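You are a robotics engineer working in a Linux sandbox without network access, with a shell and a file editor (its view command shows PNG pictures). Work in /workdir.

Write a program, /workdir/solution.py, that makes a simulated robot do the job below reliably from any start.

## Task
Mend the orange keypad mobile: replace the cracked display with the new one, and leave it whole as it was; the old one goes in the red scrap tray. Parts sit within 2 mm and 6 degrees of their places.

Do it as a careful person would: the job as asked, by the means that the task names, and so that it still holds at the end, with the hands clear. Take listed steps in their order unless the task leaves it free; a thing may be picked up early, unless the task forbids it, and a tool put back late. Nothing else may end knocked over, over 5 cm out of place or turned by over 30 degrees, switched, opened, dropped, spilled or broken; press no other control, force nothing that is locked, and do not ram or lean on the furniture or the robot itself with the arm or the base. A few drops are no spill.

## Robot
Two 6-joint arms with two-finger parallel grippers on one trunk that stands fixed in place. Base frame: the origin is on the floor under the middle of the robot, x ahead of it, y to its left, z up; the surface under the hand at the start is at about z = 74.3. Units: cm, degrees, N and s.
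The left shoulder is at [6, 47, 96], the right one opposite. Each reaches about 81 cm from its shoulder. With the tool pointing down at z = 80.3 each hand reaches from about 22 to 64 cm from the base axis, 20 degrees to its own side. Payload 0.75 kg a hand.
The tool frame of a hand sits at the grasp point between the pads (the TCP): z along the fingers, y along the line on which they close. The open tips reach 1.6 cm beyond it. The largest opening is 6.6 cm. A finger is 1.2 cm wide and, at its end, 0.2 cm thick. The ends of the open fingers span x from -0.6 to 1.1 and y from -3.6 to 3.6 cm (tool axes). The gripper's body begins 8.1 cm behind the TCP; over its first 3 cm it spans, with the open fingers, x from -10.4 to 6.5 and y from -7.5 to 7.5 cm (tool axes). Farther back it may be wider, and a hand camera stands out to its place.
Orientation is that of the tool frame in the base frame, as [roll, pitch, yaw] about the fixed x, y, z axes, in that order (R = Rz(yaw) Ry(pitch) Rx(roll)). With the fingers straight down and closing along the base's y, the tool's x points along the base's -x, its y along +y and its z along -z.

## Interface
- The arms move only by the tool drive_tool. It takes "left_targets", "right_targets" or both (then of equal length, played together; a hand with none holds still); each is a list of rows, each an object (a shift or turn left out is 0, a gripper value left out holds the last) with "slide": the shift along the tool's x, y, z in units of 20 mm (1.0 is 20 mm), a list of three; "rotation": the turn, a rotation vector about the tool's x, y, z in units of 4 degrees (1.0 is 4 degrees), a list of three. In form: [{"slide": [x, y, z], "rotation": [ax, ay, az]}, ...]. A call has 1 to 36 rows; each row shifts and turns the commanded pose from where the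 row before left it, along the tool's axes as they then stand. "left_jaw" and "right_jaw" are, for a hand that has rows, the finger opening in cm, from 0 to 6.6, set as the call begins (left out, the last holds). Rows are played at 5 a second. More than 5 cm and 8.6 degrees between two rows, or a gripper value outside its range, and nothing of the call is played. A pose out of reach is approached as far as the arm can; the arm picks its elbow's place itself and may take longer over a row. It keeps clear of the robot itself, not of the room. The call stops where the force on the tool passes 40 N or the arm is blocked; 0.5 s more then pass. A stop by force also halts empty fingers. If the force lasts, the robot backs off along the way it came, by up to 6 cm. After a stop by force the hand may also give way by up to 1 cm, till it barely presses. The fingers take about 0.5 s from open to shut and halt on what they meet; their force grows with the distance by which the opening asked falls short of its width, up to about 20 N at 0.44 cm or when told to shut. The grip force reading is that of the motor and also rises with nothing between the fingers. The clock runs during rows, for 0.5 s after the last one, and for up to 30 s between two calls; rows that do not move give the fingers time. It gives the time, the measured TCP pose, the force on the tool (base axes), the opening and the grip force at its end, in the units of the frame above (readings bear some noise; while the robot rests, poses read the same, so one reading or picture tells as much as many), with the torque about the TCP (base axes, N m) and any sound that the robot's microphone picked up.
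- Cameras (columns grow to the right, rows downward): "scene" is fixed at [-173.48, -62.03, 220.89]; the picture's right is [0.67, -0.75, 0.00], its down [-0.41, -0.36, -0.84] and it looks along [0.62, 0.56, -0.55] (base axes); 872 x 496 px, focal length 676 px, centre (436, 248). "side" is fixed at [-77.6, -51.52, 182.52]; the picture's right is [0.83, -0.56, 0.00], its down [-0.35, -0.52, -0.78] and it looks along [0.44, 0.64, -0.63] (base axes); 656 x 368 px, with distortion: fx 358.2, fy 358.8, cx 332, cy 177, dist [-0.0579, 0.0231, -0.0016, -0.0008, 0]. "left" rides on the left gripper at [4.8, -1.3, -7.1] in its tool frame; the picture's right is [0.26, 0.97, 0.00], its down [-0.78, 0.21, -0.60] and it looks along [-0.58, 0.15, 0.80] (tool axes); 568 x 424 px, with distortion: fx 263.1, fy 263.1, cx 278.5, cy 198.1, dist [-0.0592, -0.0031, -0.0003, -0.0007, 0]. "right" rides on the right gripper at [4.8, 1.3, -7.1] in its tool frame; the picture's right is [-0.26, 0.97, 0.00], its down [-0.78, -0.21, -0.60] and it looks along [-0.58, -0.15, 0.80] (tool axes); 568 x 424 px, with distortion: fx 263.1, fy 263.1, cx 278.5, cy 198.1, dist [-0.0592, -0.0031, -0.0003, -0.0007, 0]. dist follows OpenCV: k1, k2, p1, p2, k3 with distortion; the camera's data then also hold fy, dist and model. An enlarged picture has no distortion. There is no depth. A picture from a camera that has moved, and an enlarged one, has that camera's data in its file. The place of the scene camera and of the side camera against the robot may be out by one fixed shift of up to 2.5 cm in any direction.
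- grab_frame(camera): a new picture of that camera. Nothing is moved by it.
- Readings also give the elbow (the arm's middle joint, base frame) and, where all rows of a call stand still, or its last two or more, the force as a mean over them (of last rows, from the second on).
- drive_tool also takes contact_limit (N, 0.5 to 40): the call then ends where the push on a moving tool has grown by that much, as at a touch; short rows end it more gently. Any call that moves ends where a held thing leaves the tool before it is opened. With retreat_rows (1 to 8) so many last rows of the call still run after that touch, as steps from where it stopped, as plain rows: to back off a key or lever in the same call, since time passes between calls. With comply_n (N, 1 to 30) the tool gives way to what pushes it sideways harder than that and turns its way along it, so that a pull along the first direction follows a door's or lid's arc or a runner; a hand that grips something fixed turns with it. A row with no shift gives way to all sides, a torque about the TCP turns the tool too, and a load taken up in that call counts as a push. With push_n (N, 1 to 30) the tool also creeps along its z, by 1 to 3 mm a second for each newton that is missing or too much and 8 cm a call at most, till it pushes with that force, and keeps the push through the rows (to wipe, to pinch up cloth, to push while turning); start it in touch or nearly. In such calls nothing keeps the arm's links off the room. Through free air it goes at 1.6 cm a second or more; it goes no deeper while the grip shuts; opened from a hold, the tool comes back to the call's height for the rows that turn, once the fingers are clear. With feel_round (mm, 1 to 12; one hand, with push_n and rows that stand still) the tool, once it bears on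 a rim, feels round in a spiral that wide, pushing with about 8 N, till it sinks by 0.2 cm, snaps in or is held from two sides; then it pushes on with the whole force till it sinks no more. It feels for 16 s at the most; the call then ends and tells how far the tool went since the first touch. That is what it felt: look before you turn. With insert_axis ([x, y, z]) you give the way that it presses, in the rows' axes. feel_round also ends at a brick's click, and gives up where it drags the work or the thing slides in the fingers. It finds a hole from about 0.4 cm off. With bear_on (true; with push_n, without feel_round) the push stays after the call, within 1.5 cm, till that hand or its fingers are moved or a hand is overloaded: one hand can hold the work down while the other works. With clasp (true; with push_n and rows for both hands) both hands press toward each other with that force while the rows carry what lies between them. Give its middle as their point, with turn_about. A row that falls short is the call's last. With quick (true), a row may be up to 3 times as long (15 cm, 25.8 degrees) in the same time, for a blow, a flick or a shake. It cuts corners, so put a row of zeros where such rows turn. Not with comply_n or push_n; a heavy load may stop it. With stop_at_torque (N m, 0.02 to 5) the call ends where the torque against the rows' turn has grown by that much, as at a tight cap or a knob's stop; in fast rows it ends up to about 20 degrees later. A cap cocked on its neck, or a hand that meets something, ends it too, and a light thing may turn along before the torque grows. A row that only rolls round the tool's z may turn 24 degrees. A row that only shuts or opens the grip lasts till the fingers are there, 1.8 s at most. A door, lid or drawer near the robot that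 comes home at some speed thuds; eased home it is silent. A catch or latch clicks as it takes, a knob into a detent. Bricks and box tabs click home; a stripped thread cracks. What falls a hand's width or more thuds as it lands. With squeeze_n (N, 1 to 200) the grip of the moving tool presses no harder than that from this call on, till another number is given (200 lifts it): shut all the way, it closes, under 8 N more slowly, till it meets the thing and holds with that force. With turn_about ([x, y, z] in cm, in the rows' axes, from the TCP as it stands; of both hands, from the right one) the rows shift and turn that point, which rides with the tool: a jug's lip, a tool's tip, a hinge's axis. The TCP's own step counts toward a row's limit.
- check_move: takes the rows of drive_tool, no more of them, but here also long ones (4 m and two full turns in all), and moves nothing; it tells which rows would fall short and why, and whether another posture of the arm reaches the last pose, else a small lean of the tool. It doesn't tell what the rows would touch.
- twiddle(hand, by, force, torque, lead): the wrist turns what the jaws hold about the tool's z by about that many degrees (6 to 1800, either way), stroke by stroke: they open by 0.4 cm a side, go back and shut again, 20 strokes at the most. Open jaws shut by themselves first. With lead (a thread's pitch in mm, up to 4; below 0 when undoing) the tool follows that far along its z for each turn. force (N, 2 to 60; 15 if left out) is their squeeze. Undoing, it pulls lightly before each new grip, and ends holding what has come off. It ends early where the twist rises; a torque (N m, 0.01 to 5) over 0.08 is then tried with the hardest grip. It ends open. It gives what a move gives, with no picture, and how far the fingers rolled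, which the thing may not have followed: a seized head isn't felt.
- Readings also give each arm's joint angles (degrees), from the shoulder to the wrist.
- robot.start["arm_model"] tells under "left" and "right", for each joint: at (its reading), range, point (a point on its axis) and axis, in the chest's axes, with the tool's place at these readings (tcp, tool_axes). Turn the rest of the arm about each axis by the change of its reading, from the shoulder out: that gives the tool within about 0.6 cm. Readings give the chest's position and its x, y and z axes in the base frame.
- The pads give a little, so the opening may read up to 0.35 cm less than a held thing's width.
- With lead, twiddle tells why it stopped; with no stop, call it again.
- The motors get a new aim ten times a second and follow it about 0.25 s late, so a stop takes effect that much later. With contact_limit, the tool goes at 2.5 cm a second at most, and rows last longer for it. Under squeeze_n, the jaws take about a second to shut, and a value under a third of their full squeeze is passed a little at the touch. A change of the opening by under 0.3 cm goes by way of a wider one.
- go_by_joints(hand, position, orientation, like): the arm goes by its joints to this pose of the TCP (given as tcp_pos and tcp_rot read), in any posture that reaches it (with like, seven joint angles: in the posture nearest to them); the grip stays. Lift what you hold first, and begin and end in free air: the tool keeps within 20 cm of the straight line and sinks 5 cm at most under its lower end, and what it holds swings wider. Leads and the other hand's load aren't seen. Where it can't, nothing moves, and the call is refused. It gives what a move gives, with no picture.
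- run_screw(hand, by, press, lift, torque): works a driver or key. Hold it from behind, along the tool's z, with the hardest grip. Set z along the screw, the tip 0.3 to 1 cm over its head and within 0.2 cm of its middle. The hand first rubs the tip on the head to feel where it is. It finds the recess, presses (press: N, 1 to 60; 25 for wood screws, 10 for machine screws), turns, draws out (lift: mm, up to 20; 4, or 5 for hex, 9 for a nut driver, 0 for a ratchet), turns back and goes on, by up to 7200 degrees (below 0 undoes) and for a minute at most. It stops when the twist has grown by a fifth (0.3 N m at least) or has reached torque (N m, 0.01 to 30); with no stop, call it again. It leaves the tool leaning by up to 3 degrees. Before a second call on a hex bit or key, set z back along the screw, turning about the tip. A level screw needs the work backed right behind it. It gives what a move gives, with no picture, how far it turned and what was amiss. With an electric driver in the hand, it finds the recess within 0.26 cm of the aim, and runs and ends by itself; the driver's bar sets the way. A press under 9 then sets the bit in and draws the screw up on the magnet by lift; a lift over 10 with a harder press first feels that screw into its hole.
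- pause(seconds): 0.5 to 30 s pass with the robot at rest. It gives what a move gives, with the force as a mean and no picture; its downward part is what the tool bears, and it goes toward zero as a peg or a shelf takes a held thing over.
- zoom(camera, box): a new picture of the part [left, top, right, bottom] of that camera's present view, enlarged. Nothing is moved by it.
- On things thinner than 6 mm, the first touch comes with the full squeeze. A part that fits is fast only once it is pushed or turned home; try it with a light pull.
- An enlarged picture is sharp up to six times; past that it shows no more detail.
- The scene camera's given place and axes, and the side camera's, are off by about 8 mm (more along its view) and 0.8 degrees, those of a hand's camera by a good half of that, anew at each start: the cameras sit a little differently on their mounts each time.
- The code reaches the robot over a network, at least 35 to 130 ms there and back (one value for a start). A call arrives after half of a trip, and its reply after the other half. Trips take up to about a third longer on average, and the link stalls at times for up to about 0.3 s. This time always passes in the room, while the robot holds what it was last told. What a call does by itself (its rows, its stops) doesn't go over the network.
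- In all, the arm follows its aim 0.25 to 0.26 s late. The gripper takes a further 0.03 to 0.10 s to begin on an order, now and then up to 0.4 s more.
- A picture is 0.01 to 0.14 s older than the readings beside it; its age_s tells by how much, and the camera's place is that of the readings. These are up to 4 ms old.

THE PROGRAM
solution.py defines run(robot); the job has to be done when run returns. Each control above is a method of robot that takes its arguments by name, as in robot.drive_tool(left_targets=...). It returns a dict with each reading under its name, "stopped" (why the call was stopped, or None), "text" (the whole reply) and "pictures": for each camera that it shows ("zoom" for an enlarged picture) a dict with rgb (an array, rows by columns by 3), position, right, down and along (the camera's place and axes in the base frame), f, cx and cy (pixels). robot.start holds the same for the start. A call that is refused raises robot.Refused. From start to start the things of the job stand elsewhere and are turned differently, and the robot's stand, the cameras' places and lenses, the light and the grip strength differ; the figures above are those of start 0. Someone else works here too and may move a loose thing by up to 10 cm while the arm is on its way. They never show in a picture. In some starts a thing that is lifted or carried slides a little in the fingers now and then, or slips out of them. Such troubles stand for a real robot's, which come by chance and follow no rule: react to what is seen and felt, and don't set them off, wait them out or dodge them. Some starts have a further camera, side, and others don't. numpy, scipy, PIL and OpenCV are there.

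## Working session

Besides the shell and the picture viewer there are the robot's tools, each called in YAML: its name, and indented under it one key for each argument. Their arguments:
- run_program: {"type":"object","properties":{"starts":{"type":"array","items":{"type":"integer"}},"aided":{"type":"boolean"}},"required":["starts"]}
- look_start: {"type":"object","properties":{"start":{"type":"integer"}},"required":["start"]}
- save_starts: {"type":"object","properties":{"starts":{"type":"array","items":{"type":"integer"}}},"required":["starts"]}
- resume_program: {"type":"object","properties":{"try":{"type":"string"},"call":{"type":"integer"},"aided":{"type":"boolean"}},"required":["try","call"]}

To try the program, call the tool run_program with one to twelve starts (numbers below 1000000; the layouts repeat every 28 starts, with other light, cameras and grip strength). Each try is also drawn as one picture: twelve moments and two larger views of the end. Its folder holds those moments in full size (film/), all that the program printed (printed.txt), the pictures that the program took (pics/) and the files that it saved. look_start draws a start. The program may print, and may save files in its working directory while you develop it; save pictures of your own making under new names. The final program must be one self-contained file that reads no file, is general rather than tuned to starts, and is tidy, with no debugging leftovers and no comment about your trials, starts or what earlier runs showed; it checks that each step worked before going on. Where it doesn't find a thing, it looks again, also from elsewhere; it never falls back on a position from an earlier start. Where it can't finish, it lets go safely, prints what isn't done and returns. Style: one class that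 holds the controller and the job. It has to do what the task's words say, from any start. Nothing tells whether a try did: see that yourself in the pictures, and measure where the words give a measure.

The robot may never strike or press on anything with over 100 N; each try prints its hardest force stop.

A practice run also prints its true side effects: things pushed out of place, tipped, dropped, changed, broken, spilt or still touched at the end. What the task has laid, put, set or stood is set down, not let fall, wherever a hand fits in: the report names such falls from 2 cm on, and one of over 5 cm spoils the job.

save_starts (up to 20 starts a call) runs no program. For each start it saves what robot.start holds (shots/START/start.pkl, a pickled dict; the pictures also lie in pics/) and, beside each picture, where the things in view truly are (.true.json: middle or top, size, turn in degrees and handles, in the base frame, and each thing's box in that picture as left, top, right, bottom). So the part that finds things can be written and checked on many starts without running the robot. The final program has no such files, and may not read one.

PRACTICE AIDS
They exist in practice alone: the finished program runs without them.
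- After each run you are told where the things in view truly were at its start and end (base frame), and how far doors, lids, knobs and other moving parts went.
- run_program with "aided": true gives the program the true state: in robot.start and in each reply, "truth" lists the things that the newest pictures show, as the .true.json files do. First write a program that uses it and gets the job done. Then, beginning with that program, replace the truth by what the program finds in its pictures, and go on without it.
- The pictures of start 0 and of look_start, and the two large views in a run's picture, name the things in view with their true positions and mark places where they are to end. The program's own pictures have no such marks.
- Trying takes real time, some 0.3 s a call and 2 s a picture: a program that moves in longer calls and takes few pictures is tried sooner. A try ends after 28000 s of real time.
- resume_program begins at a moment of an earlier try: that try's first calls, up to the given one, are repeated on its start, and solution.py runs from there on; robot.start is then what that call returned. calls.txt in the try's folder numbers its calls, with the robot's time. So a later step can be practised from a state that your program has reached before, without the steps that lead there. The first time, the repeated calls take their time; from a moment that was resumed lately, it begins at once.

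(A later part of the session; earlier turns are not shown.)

```bash
cd /workdir && wc src/*.py && cat src/2_class.py | sed -n 1,520p
```

```text
  640  4593 32957 src/1_base.py
  975  6173 51332 src/2_class.py
   95   370  6550 src/dev.py
   50   165  3583 src/off.py
   19    71  1062 src/x_hold.py
    4    10   131 src/x_survey.py
 1783 11382 95615 total


# ---------------------------------------------------------------- the controller and the job

TABLE = 74.3
LEANS = (15, 20, 10, 25, 30, 0, -15, -25)
CLEARANCE = 0.7
FINGER_ROOM = 1.2
OPEN = 6.6
STEPS, FAILURES = 80, 8


class Mender:
    """Moves the arms, keeps track of where the things are, and does the repair.

    A step that fails raises RuntimeError; mend() then backs off and tries again from what it sees.
    """

    def __init__(self, robot):
        self.robot = robot
        self.arms = [self.make_arm(side, 4 + 9 * i) for i, side in enumerate(('left', 'right'))]
        self.active = None
        # What the pictures teach: the jig's x, y, z and yaw in the base frame, then for each arm the errors of its
        # six joint readings and a shift.
        self.estimate = np.r_[0, 0, TABLE - MAT, -90, np.zeros(18)]
        self.covariance = np.diag(np.r_[3, 3, 0.6, 6, np.tile([0.4, 0.6, 0.8, 2, 2, 3, 0.2, 0.2, 0.2], 2)] ** 2)
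        # A part's place is one of: seat, mat (set down there), loose, hand, tray, lost.
        self.parts = {name: Record(**vars(k), name=name, T=k.seat, place='lost' if name in ('new', 'tray') else 'seat',
                                   spot=None) for name, k in KINDS.items()}
        self.clicks = KINDS['cover'].clicks
        self.mat_seen = np.zeros(MAP.shape[:2], np.uint8)
        self.ribs, self.clutter = np.full((2, *MAP.shape[:2]), np.nan, np.float32)
        self.off_mat = np.zeros(MAP.shape[:2], np.uint8)
        self.read(robot.start)
        for arm in self.arms:
            arm.lens = lens_of(robot.start['pictures'][arm.side])
            arm.mount = inv(arm.reading @ TIP) @ arm.lens.given

    def make_arm(self, side, slot):
        model = self.robot.start['arm_model'][side]
        chain = np.array([model['point'][i] for i in (1, 3, 5)] + [model['tcp']])
        arm = Record(side=side, slot=slot, shoulder=chain[0] + self.robot.start['chest position'],
                     links=norm(np.diff(chain, axis=0), axis=1), held=None, gripped=0.0, way=0.0, gain=(1, 1, 1),
                     leads=np.array([-FRICTION, FRICTION]))
        q = inverse(arm, pose(np.array(model['tool_axes']).T, np.add(model['tcp'], arm.shoulder - chain[0])))
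        joints = [0, 1, 3, 4, 5, 6]
        zero = (q - np.array(model['at'])[joints]) * [0, 1, 1, 0, 1, 0]
        arm.lowest, arm.highest = np.array(model['range'])[joints].T + zero
        # The arm is kept off the stretched elbow and the stretched wrist.
        arm.lowest[[2, 4]] = 9, 15
        return arm

    # ---------------------------------------------------------------- readings

    def read(self, reply):
        self.listen(reply)
        for arm in self.arms:
            rotation = Rotation.from_euler('xyz', reply[arm.side + '_tcp_rot'], degrees=True).as_matrix()
            arm.reading = pose(rotation, reply[arm.side + '_tcp_pos'])
            arm.q, arm.opening = inverse(arm, arm.reading), reply[arm.side + '_grip_width']
            arm.angles = list(reply[arm.side + '_joint angles'])
            if arm.held:
                arm.held.T = self.tip(arm) @ arm.grasp

    def listen(self, reply):
        """Counts the catches of frame and cover that hold: they snap as they take and pop as they let go."""
        for line in reply['text'].splitlines():
            if line.startswith('heard:'):
                self.clicks = max(0, self.clicks + line.count('snap') - line.count('pop'))

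    def jig(self, estimate=None):
        x = self.estimate if estimate is None else estimate
        return shift(*x[:3]) @ turn(z=x[3])

    def tip(self, arm, estimate=None, q=None):
        x = self.estimate if estimate is None else estimate
        errors = x[arm.slot:arm.slot + 9]
        return inv(self.jig(x)) @ shift(*errors[6:]) @ forward(arm, (arm.q if q is None else q) + errors[:6]) @ TIP

    def joints(self, arm, tips):
        errors = self.estimate[arm.slot:arm.slot + 9]
        return inverse(arm, shift(*-errors[6:]) @ self.jig() @ tips @ inv(TIP)) - errors[:6]

    def view(self, arm):
        """The jig's frame as the hand's camera sees it."""
        return inv(self.tip(arm) @ arm.mount)

    # ---------------------------------------------------------------- moving

    def play(self, arm, commands, opening=None):
        """Plays a list of joint commands, and notices a stop or the loss of what the hand holds."""
        rows = []
        for q in commands:
            start, goal = arm.aim, forward(arm, q)
            step = gap(start, goal)
            count = int(max(norm(step[:3]) / 4.5, norm(step[3:]) / 8)) + 1
            for i in range(count):
                aim = between(start, goal, (i + 1) / count)
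                step, arm.aim = untwist(inv(arm.aim) @ aim), aim
                arm.way += norm(step[:3]) + norm(step[3:]) / 3
                rows.append({'slide': (step[:3] / 2).tolist(), 'rotation': (step[3:] / 4).tolist()})
        jaw = {} if opening is None else {arm.side + '_jaw': float(min(opening, OPEN))}
        for i in range(0, len(rows), 36):
            reply = self.robot.drive_tool(**{arm.side + '_targets': rows[i:i + 36]}, **jaw)
            self.read(reply)
            if 'now the measured' in reply['text']:
                arm.aim = arm.reading
            elif reply['stopped']:
                self.take_aim(arm)
            if arm.held and (arm.opening < arm.gripped - 0.5 or 'left the tool' in reply['text']):
                part, arm.held = arm.held, None
                self.lose(part, 'slipped out of the fingers')
            if reply['stopped']:
                raise RuntimeError(f'the {arm.side} arm was stopped')

    def take_aim(self, arm):
        """Commands the pose where the arm is, so that it is known from where the next rows go on."""
        arm.hold = self.command(arm, arm.q)
        arm.aim = forward(arm, arm.hold)
        self.read(self.robot.go_by_joints(
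            hand=arm.side, position=arm.aim[:3, 3].tolist(), like=arm.angles,
            orientation=Rotation.from_matrix(arm.aim[:3, :3]).as_euler('xyz', degrees=True).tolist()))

    @staticmethod
    def command(arm, q, step=0.0):
        """What the joints must be told to end a step at q: each is led by as much as its friction holds it back."""
        back, forth = arm.leads
        return q + sag(q) + (forth + back) / 2 + (forth - back) / 2 * np.clip(step / 0.08, -1, 1)

    def glide(self, arm, goals, step=1.5, opening=None):
        """Moves the fingertips on straight lines, by so many cm a row."""
        tips = [self.tip(arm)]
        for goal in goals:
            start = tips[-1]
            way = gap(start, goal)
            count = int(max(norm(way[:3]) / step, norm(way[3:]) / 7)) + 1
            tips += [between(start, goal, (i + 1) / count) for i in range(count)]
        path = np.vstack([arm.q, self.joints(arm, np.array(tips[1:]))])
        beyond = np.maximum(np.maximum(arm.lowest + 1 - path, path - arm.highest + 1), 0)
        if (beyond > beyond[0]).any() or np.abs(np.diff(path, axis=0)).max() > 45:
            raise RuntimeError(f'a move is out of the {arm.side} arm\'s reach')
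        commands = [self.command(arm, q, q - before) for before, q in zip(path, path[1:])]
        if len(commands) > 1:
            commands.insert(0, commands[0] - path[1] + path[0])
        self.play(arm, commands, opening)
        arm.hold = self.command(arm, arm.q)

    def nudge(self, arm, step):
        """Turns some joints by a small step, while the others keep the command that holds them."""
        self.play(arm, [np.where(step == 0, arm.hold, self.command(arm, arm.q + step, step))])
        arm.hold = np.where(step == 0, arm.hold, self.command(arm, arm.q))

    @staticmethod
    def learn(arm, step, miss, rate):
        """Corrects the leads by how far a slow step in free air fell short."""
        for row, sense in enumerate((-1, 1)):
            lead = arm.leads[row] + rate * np.clip(miss, -0.4, 0.4) * (step * sense > 0.08)
            arm.leads[row] = np.clip(lead, sense * FRICTION - 0.5, sense * FRICTION + 0.5)

    def line_up(self, arm, goal, tolerance):
        """Turns the wrist, which steps finest, till lowering the shoulder alone will lead the fingertips to the goal."""
        point, joints, before = arm.grasp if arm.held else np.eye(4), [1, 3, 4, 5], np.inf

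        def miss(q):
            return gap(self.tip(arm, q=q) @ point, goal @ point)[[0, 1, 2, 5]]

        for _ in range(6):
            J = np.stack([(miss(arm.q) - miss(arm.q + 0.1 * np.eye(6)[j])) / 0.1 for j in joints], 1)
            step = np.zeros(6)
            step[joints] = np.linalg.solve(J, miss(arm.q))
            left = miss(arm.q + step * np.eye(6)[1])
            aside = norm(left[:2])
            if aside < tolerance and abs(left[3]) < 6 * tolerance or aside > max(0.3, 0.8 * before):
                return
            step[1], before = 0, aside
            step = np.where(np.abs(step) < 0.08, 0, np.clip(step, -2, 2))
            target = arm.q + step
            self.nudge(arm, step)
            self.learn(arm, step, target - arm.q, 0.35)

    def swing(self, arm, height, strain, patience):
        """Moves the fingertips to a height with the shoulder alone, which leads them aside least.

        Each time that they stay behind, the shoulder is strained by so many degrees more. Returns what is left to go.
        """
        shoulder, stalls, sense = np.eye(6)[1], 0, np.sign(height - self.tip(arm)[2, 3])
        while stalls < patience and sense * (height - self.tip(arm)[2, 3]) > 0.1:
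            before = self.tip(arm)[2, 3]
            step = min(abs(height - before), 0.45) / (before - self.tip(arm, q=arm.q + shoulder)[2, 3])
            self.nudge(arm, -sense * (step + strain * stalls) * shoulder)
            stalls += sense * (self.tip(arm)[2, 3] - before) < 0.06
        return sense * (height - self.tip(arm)[2, 3])

    def lower(self, arm, height):
        """Lowers the fingertips to a height or till they meet something. Returns how far over it they have stayed."""
        if self.tip(arm)[2, 3] > height:
            self.swing(arm, height, 0.15, 3)
        return self.tip(arm)[2, 3] - height

    def lift(self, arm, by):
        """Draws a part straight up, pulling as hard as its catches need. Returns whether it came."""
        return self.swing(arm, self.tip(arm)[2, 3] + by, 0.35, 8) < 0.2

    def settle(self, arm, goal, tolerance=0.08, opening=None):
        """Comes down on a pose from just above it. Returns how far over it the fingertips have stayed."""
        hover, start = shift(z=0.5) @ goal, arm.q
        self.glide(arm, [hover], 0.5, opening)
        target = self.joints(arm, hover)
        if target[1] > start[1] + 0.3:
            self.learn(arm, target - start, target - arm.q, 0.15)
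        self.line_up(arm, goal, tolerance)
        return self.lower(arm, goal[2, 3])

    def relax(self, arm, opening=None, rows=3):
        """Holds still with no joint straining, so that the fingers can open or shut without pushing."""
        self.play(arm, [arm.hold] * rows, opening)

    def bear_down(self, arm, degrees):
        """Presses straight down from a touch, by about 10 N for each degree."""
        command = self.command(arm, arm.q, np.eye(6)[1]) + [0, degrees, 0.3 * degrees, 0, 0, 0]
        self.play(arm, [np.minimum(command, arm.highest - 0.2)] * 2)
        arm.hold = self.command(arm, arm.q)

    def rise(self, arm, by, step=0.5):
        self.glide(arm, [shift(z=by) @ self.tip(arm)], step)

    def travel(self, arm, goal, opening=OPEN):
        """Takes the empty hand to a pose, high over everything and with the other hand out of the way."""
        if self.active not in (None, arm):
            self.retire(self.active)
        self.active = arm
        start = self.tip(arm)
        swing = self.joints(arm, goal) - arm.q
        way, stops = gap(start, goal), []
        if norm(way[:2]) > 2.5 or norm(way[3:]) > 12:
            height = 4.5 if abs(swing[5]) < 60 else 7.0
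            ends = [shift(z=max(height - T[2, 3], 0)) @ T for T in (start, goal)]
            count = int(abs(swing[5]) / 60) + 1
            stops = [ends[0]]
            for share in np.arange(1, count) / count:
                halfway = self.tip(arm, q=arm.q + swing * share)
                stops.append(pose(halfway[:3, :3], between(*ends, share)[:3, 3]))
            stops.append(ends[1])
        self.glide(arm, stops + [goal], 2.5, opening)

    def retire(self, arm):
        """Takes a hand up and to its own side."""
        start = self.tip(arm)
        side = np.sign(arm.shoulder[1])
        rest = inv(self.jig()) @ shift(30, 35 * side, 96) @ hand_pose(180 + 45 * side, 0)
        up = shift(z=max(8 - start[2, 3], 0)) @ start
        swing = self.joints(arm, rest) - arm.q
        halfway = self.tip(arm, q=arm.q + swing / 2)
        self.glide(arm, [up, pose(halfway[:3, :3], (up + rest)[:3, 3] / 2), rest], 3.5)
        self.active = None

    # ---------------------------------------------------------------- looking

    def photograph(self, arm, box=None):
        if box is None:
            reply, camera = self.robot.grab_frame(camera=arm.side), arm.side
        else:
            reply, camera = self.robot.zoom(camera=arm.side, box=[int(v) for v in box]), 'zoom'
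        self.listen(reply)
        pic = picture(reply['pictures'][camera], arm.gain, self.scene(self.view(arm)))
        pic.hidden, arm.gain = finger_mask(pic, arm.mount, arm.opening), pic.gain
        return pic

    def close_up(self, arm, part, margin=0.3, also=()):
        pad = (margin, margin, 0)
        points = np.vstack([apply(part.T, box_corners(part.shape.low - pad, part.shape.high + pad)), *also])
        uv, size = project(arm.lens, apply(self.view(arm), points)), arm.lens.size
        lo, hi = np.clip(uv.min(0) - 14, 0, size), np.clip(uv.max(0) + 14, 0, size)
        half = np.clip(max((hi - lo) / size), 0.25, 1) * size / 2
        middle = np.clip((lo + hi) / 2, half, size - half)
        return self.photograph(arm, np.r_[middle - half, middle + half])

    def known(self, but=None):
        return [part for part in self.parts.values() if part.place != 'lost' and part is not but]

    def scene(self, view, but=None):
        return [(JIG, view)] + [(part.shape, view @ part.T) for part in self.known(but)]

    def fit_jig(self, pic, guess, span, with_parts):
        """The jig as a picture shows it, by its own edges and, if so asked, by those of the parts in their seats."""
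        moving = [0] + [i + 1 for i, part in enumerate(self.known()) if part.place == 'seat']
        traced, fits = moving if with_parts else [0], []
        for dz in (0,) if span < 1 else (0, -0.7, 0.7, -1.4, 1.4):
            start = guess @ shift(z=dz)
            start = search(pic, self.scene(start), traced, start, span, (0,) if span < 1 else (-6, -3, 0, 3, 6))
            sigma = (0.4, 0.4, 0.4, 1.5, 1.5, 1.5) if span < 1 else (1, 1, 1, 4, 4, 3)
            fits.append(refine(pic, self.scene(start), moving, start, sigma, (6, 4, 3, 2), traced))
            if fits[-1].share > 0.85:
                break
        return max(fits, key=lambda fit: fit.count)

    def fix(self, arm, pic, span=None, guess=None):
        """Measures where the camera is against the jig and the parts in the phone, and corrects the estimate."""
        way, arm.way, drifting = min(arm.way, 40), 0.0, np.arange(arm.slot + 3, arm.slot + 9)
        self.covariance[drifting, drifting] += np.repeat([0.03, 0.012], 3) ** 2 * (way + 0.3) * (1 + way / 15)
        span = span or 0.25 + way / 80
        guess = self.view(arm) if guess is None else guess
        fit = self.fit_jig(pic, guess, span, with_parts=True)
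        if fit.share < 0.8:
            alone = self.fit_jig(pic, guess, span, with_parts=False)
            fit = alone if alone.share > fit.share + 0.1 and alone.count >= 50 else fit
        if fit.count < 35 or fit.share < 0.5 + 8 / fit.count:
            return False

        def error(x):
            return untwist(inv(self.tip(arm, x) @ arm.mount @ fit.T))

        x, noise = self.estimate, fit.covariance + np.diag(np.repeat([0.008, 0.04], 3) ** 2)
        for _ in range(2):
            residual = error(x)
            H = np.stack([(error(x + 1e-3 * d) - residual) * 1e3 for d in np.eye(len(x))], 1)
            gain = self.covariance @ H.T @ inv(H @ self.covariance @ H.T + noise)
            x = self.estimate + gain @ (-residual - H @ (self.estimate - x))
        self.estimate, self.covariance = x, self.covariance - gain @ H @ self.covariance
        if arm.held:
            arm.held.T = self.tip(arm) @ arm.grasp
        return True

    def measure(self, arm, pic, part, starts, sigma, span=0.0, turns=(0,)):
        """The best fit of a part to the picture from the starting poses given; later ones only if needed."""
        view, best = self.view(arm), None
        others = self.scene(view, but=part)
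        k = len(others)
        for start in starts:
            T = view @ start
            if span:
                T = search(pic, others + [(part.shape, T)], [k], T, span, turns)
            fit = refine(pic, others + [(part.shape, T)], [k], T, sigma, (8, 5, 3, 2))
            fit.pose, fit.colours = inv(view) @ fit.T, agreement(pic, others + [(part.shape, fit.T)], k)
            fit.score = fit.share * min(1, fit.count / 20) + 0.5 * fit.colours
            fit.good = fit.share > 0.45 and fit.count >= 10 and fit.colours > 0.12
            if best is None or fit.score > best.score + 0.02:
                best = fit
            if best.good and best.share > 0.8:
                break
        return best

    def rested(self, arm, part, T):
        """The level pose on the camera's line of sight through T in which a part rests on the things under it."""
        under = [other for other in self.known(part) if other.place != 'hand' and other.name not in ABOVE[part.name]]
        heights = height_map([(JIG, np.eye(4))] + [(other.shape, other.T) for other in under])
        T = levelled(T, T[2, 3])
        ray = apply(T, (0, 0, part.shape.high[2])) - (self.tip(arm) @ arm.mount)[:3, 3]
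        rises = np.arange(MAT, heights.max() + 0.1, 0.1) - T[2, 3]
        poses = np.array([shift(*ray / ray[2] * rise) @ T for rise in rises])
        return poses[np.argmax(self.depth(heights, poses, self.underside(part) * 0.85) < 0.06)]

    def measure_loose(self, arm, pic, part, guess, span):
        """Fits a part that lies flat on what is under it, or else at any slope."""
        turns = (0, -4, 4, -8, 8)
        level = levelled(guess, MAT) if part.name == 'tray' else self.rested(arm, part, guess)
        flat = self.measure(arm, pic, part, [level], (0.5, 0.5, 0.15, 0.8, 0.8, 5), span, turns)
        if flat.good and flat.share > 0.8 or part.name == 'tray':
            return flat
        middles = [shift(z=0.4 * (level[2, 3] < MAT + 0.1)) @ level]
        if guess[2, 3] > 0 and abs(guess[2, 3] - level[2, 3]) > 0.4:
            middles.append(shift(z=0.3) @ guess)
        x, y = np.minimum(np.degrees(np.arctan(0.5 / part.shape.high[1::-1])), 25)
        slopes = [(x, 0), (-x, 0), (0, y), (0, -y)]
        slopes += [(a / 2, b / 2) for a, b in slopes if abs(a + b) > 20]
        starts = [guess] + [middle @ turn(a, b) for middle in middles for a, b in slopes]
        free = self.measure(arm, pic, part, starts, (0.5, 0.5, 0.6, 8, 8, 6), span, turns)
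        return free if free.score > flat.score + 0.08 else flat

    def measure_held(self, arm, pic=None):
        """Finds how the part sits in the fingers, in which it may have swung or slid."""
        part, tip = arm.held, self.tip(arm)
        pic = pic or self.close_up(arm, part)
        starts = [tip @ turn(y=angle) @ arm.grasp for angle in (0, 2.5, -2.5, 5, -5, 10, -10)]
        sigma = (0.15, 0.05, 0.1, 1, 3, 1) if part.grip.turn == 0 else (0.05, 0.15, 0.1, 3, 1, 1)
        fit = self.measure(arm, pic, part, starts, sigma)
        if fit.share < 0.7:
            wider = self.measure(arm, pic, part, starts, sigma, span=0.5)
            fit = wider if wider.score > fit.score + 0.05 else fit
        if fit.good:
            arm.grasp, part.T = inv(tip) @ fit.pose, fit.pose

    def inspect(self, arm, part):
        """Looks closely at a part in the phone, and notes whether it sits in its seat, lies askew or is gone."""
        pic = self.close_up(arm, part, 0.5, self.landmarks(part))
        if not self.fix(arm, pic) and not self.fix(arm, self.photograph(arm), 1.2):
            raise RuntimeError('the phone does not look as it should')
        seat = shift(z=PROUD * (self.clicks < part.clicks)) @ part.seat
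        fit = self.measure(arm, pic, part, [seat, part.T], (0.2, 0.2, 0.12, 2, 2, 3))
        if fit.share < 0.7:
            askew = self.measure_loose(arm, pic, part, part.T, 0.6)
            fit = askew if askew.score > fit.score + 0.08 else fit
        if not fit.good:
            self.lose(part, 'is not to be seen in the phone')
        miss = self.misfit(part, fit.pose @ inv(seat) @ part.seat)
        seated = miss.side < 0.2 and miss.height < 0.22 or 0 < part.clicks <= self.clicks
        part.T, part.place = (seat, 'seat') if seated else (fit.pose, 'loose')

    def lose(self, part, why):
        """Ends the step. Where the thing was counts as taken until the mat is seen to be bare there."""
        self.clutter[height_map([(part.shape, part.T)]) > MAT] = 1
        part.place = 'lost'
        raise RuntimeError(f'the {part.title} {why}')

    def overview(self, arm):
        """A whole picture, used to correct the arm's estimate and the map of the mat."""
        pic = self.photograph(arm)
        self.fix(arm, pic, 0.8)
        self.map_mat(arm, pic)
        return pic

    def map_mat(self, arm, pic):
        """Notes how far the mat goes and which of its cells are bare."""
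        view = self.view(arm)
        X = apply(view, MAP + (0, 0, MAT))
        uv = project(pic, X)
        seen = in_view(pic, uv) & (X[..., 2] > 0.6 * norm(X, axis=-1)) & (unit(X) @ view[:3, 2] < -0.55)
        rgb = sample(cv2.GaussianBlur(pic.rgb, (0, 0), 0.7), uv)
        blue, brightness = bluish(rgb), rgb.sum(-1)
        groove = brightness < 0.84 * cv2.morphologyEx(brightness, cv2.MORPH_CLOSE, np.ones((5, 5)))
        covered = np.zeros(seen.shape, np.uint8)
        _, _, member, solid = cast(self.scene(view), X[seen])
        covered[seen] = (member > 0) | (solid > 0)
        self.mat_seen |= cv2.erode(np.uint8(seen & blue), np.ones((3, 3)))
        seen &= (grown(covered, 0.6) == 0) & (cv2.erode(np.uint8(seen), np.ones((5, 5))) > 0)
        layers = [(self.clutter, ~blue)]
        if self.tip(arm)[2, 3] > 7:
            layers.append((self.ribs, grown(np.uint8(seen & groove & blue), 0.25)))
        for layer, now in layers:
            layer[seen] = np.where(np.isnan(layer), now, (layer + now) / 2)[seen]
        self.clutter[(covered > 0) & (self.heights(surroundings=False) > MAT)] = 0
        _, labels, stats, _ = cv2.connectedComponentsWithStats(self.mat_seen)
        large = np.flatnonzero(stats[1:, cv2.CC_STAT_AREA] * CELL ** 2 > 60) + 1
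        if len(large):
            self.off_mat[:] = 1
            cv2.fillConvexPoly(self.off_mat, cv2.convexHull(cv2.findNonZero(np.uint8(np.isin(labels, large)))), 0)

    def look_at(self, target, distance, arms=None):
        """Puts a hand's camera at this distance from a point, looking down on it between the open fingers."""
        options = []
        for arm in arms or self.arms:
            for direction in range(0, 360, 45):
                for lean in (15, 30, 0, -15):
                    hand = hand_pose(direction, lean)
                    line = -hand[:3, :3] @ arm.mount[:3, 3]
                    tip = shift(*(target - unit(line) * (distance - norm(line)))) @ hand
                    cost = (self.strain(arm, tip[None])[0] + np.degrees(np.arccos(-unit(line)[2])) / 8
                            + abs(self.joints(arm, tip)[5] - arm.q[5]) / 150 + (direction % 180 > 0)
                            + (arm is not self.active) + abs(lean - 15) / 15)
                    if np.isfinite(cost) and (self.depth(self.heights(), tip, HAND_BODY) < -1 and tip[2, 3] > 3):
                        options.append((cost, arm, tip))
        if not options:
            return None
        _, arm, tip = min(options, key=lambda option: option[0])
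        self.travel(arm, tip)
        return arm

    def spot(self, arm, pic, part):
        """Looks for a lost thing in a whole picture, and makes sure of it in an enlarged one."""
        view, ground = self.view(arm), self.heights(surroundings=False)
        reach = norm(part.shape.high[:2])
        highest, lowest = grown(ground, reach), -grown(-ground, reach)
        if part.name != 'tray':
            highest = np.maximum(highest, MAT + 0.6)
        nearness = np.clip(1 - cv2.distanceTransform(self.off_mat, cv2.DIST_L2, 3) * CELL / 10, 0, 1)
        nearness *= 0.7 + 0.3 * np.exp(-(norm(MAP[..., :2] - part.T[:2, 3], axis=-1) / 6) ** 2)
        levels = [(z, nearness * (lowest < z + 0.7) * (highest > z - 0.35))
                  for z in np.arange(MAT, highest.max() + 0.3, 0.6)]
        before = part.T
        for guess in sightings(pic, view, self.scene(view), part, levels[:1] if part.name == 'tray' else levels):
            part.T = guess
            close = self.close_up(arm, part, 1.5)
            guesses = [guess] + [guess @ turn(z=180)] * (part.symmetry == 360)
            fit = max((self.measure_loose(arm, close, part, T, 0.9) for T in guesses), key=lambda f: f.score)
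            if fit.good:
                twins = [fit.pose @ turn(z=angle) for angle in range(0, 360, part.symmetry)]
                part.T, part.place = min(twins, key=lambda T: norm(gap(before, T)[3:])), 'loose'
                return True
        part.T = before
        return False

    def find(self, part):
        """Looks for a lost thing where it last was, and then all over the mat."""
        last = np.r_[part.T[:2, 3], MAT]
        places = sorted(self.survey_places(), key=lambda place: norm(place - last))
        for target, distance in [(last, 20), (last, 28)] + [(place, d) for d in (26, 20) for place in places]:
            arm = self.look_at(target, distance)
            if arm and self.spot(arm, self.overview(arm), part):
                return
        raise RuntimeError(f'the {part.title} is nowhere to be seen')

    @staticmethod
    def survey_places():
        return [np.array([x, y, MAT]) for x, y in ((18, 4), (18, -11), (4, -13), (-8, -13), (-8, 6))]

    def find_phone(self):
        """Finds the mat in the first pictures and the phone on it, and sets both hands' cameras by the phone."""
        table = np.stack(np.meshgrid(np.arange(15, 75.0), np.arange(-50, 50.0), [TABLE]), -1)[:, :, 0]
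        votes = np.zeros(table.shape[:2])
        for shot in self.robot.start['pictures'].values():
            pic = picture(shot)
            X = apply(inv(pic.given), table)
            uv = project(pic, X)
            votes += in_view(pic, uv) * (X[..., 2] > 0.5 * norm(X, axis=-1)) * bluish(sample(pic.rgb, uv))
        self.estimate[:2] = table[votes > 0, :2].mean(0) if votes.any() else table.mean((0, 1))[:2]
        for arm in self.arms:
            self.take_aim(arm)
            self.retire(arm)
        for arm in self.arms:
            for target in [(0, 0, MAT), (0, -8, MAT), (-10, 0, MAT), (10, 0, MAT), (0, 8, MAT), (0, -16, MAT)]:
                if self.look_at(np.array(target), 28, [arm]) and self.calibrate(arm) and self.first_fix(arm):
                    break
            else:
                raise RuntimeError(f'the {arm.side} camera does not find the phone')
            if self.look_at(np.zeros(3), 18, [arm]):
                self.fix(arm, self.photograph(arm), 1.2)

    def calibrate(self, arm):
        """Measures where the camera sits against the fingertips, from their outline at two openings."""
        shots = []
```

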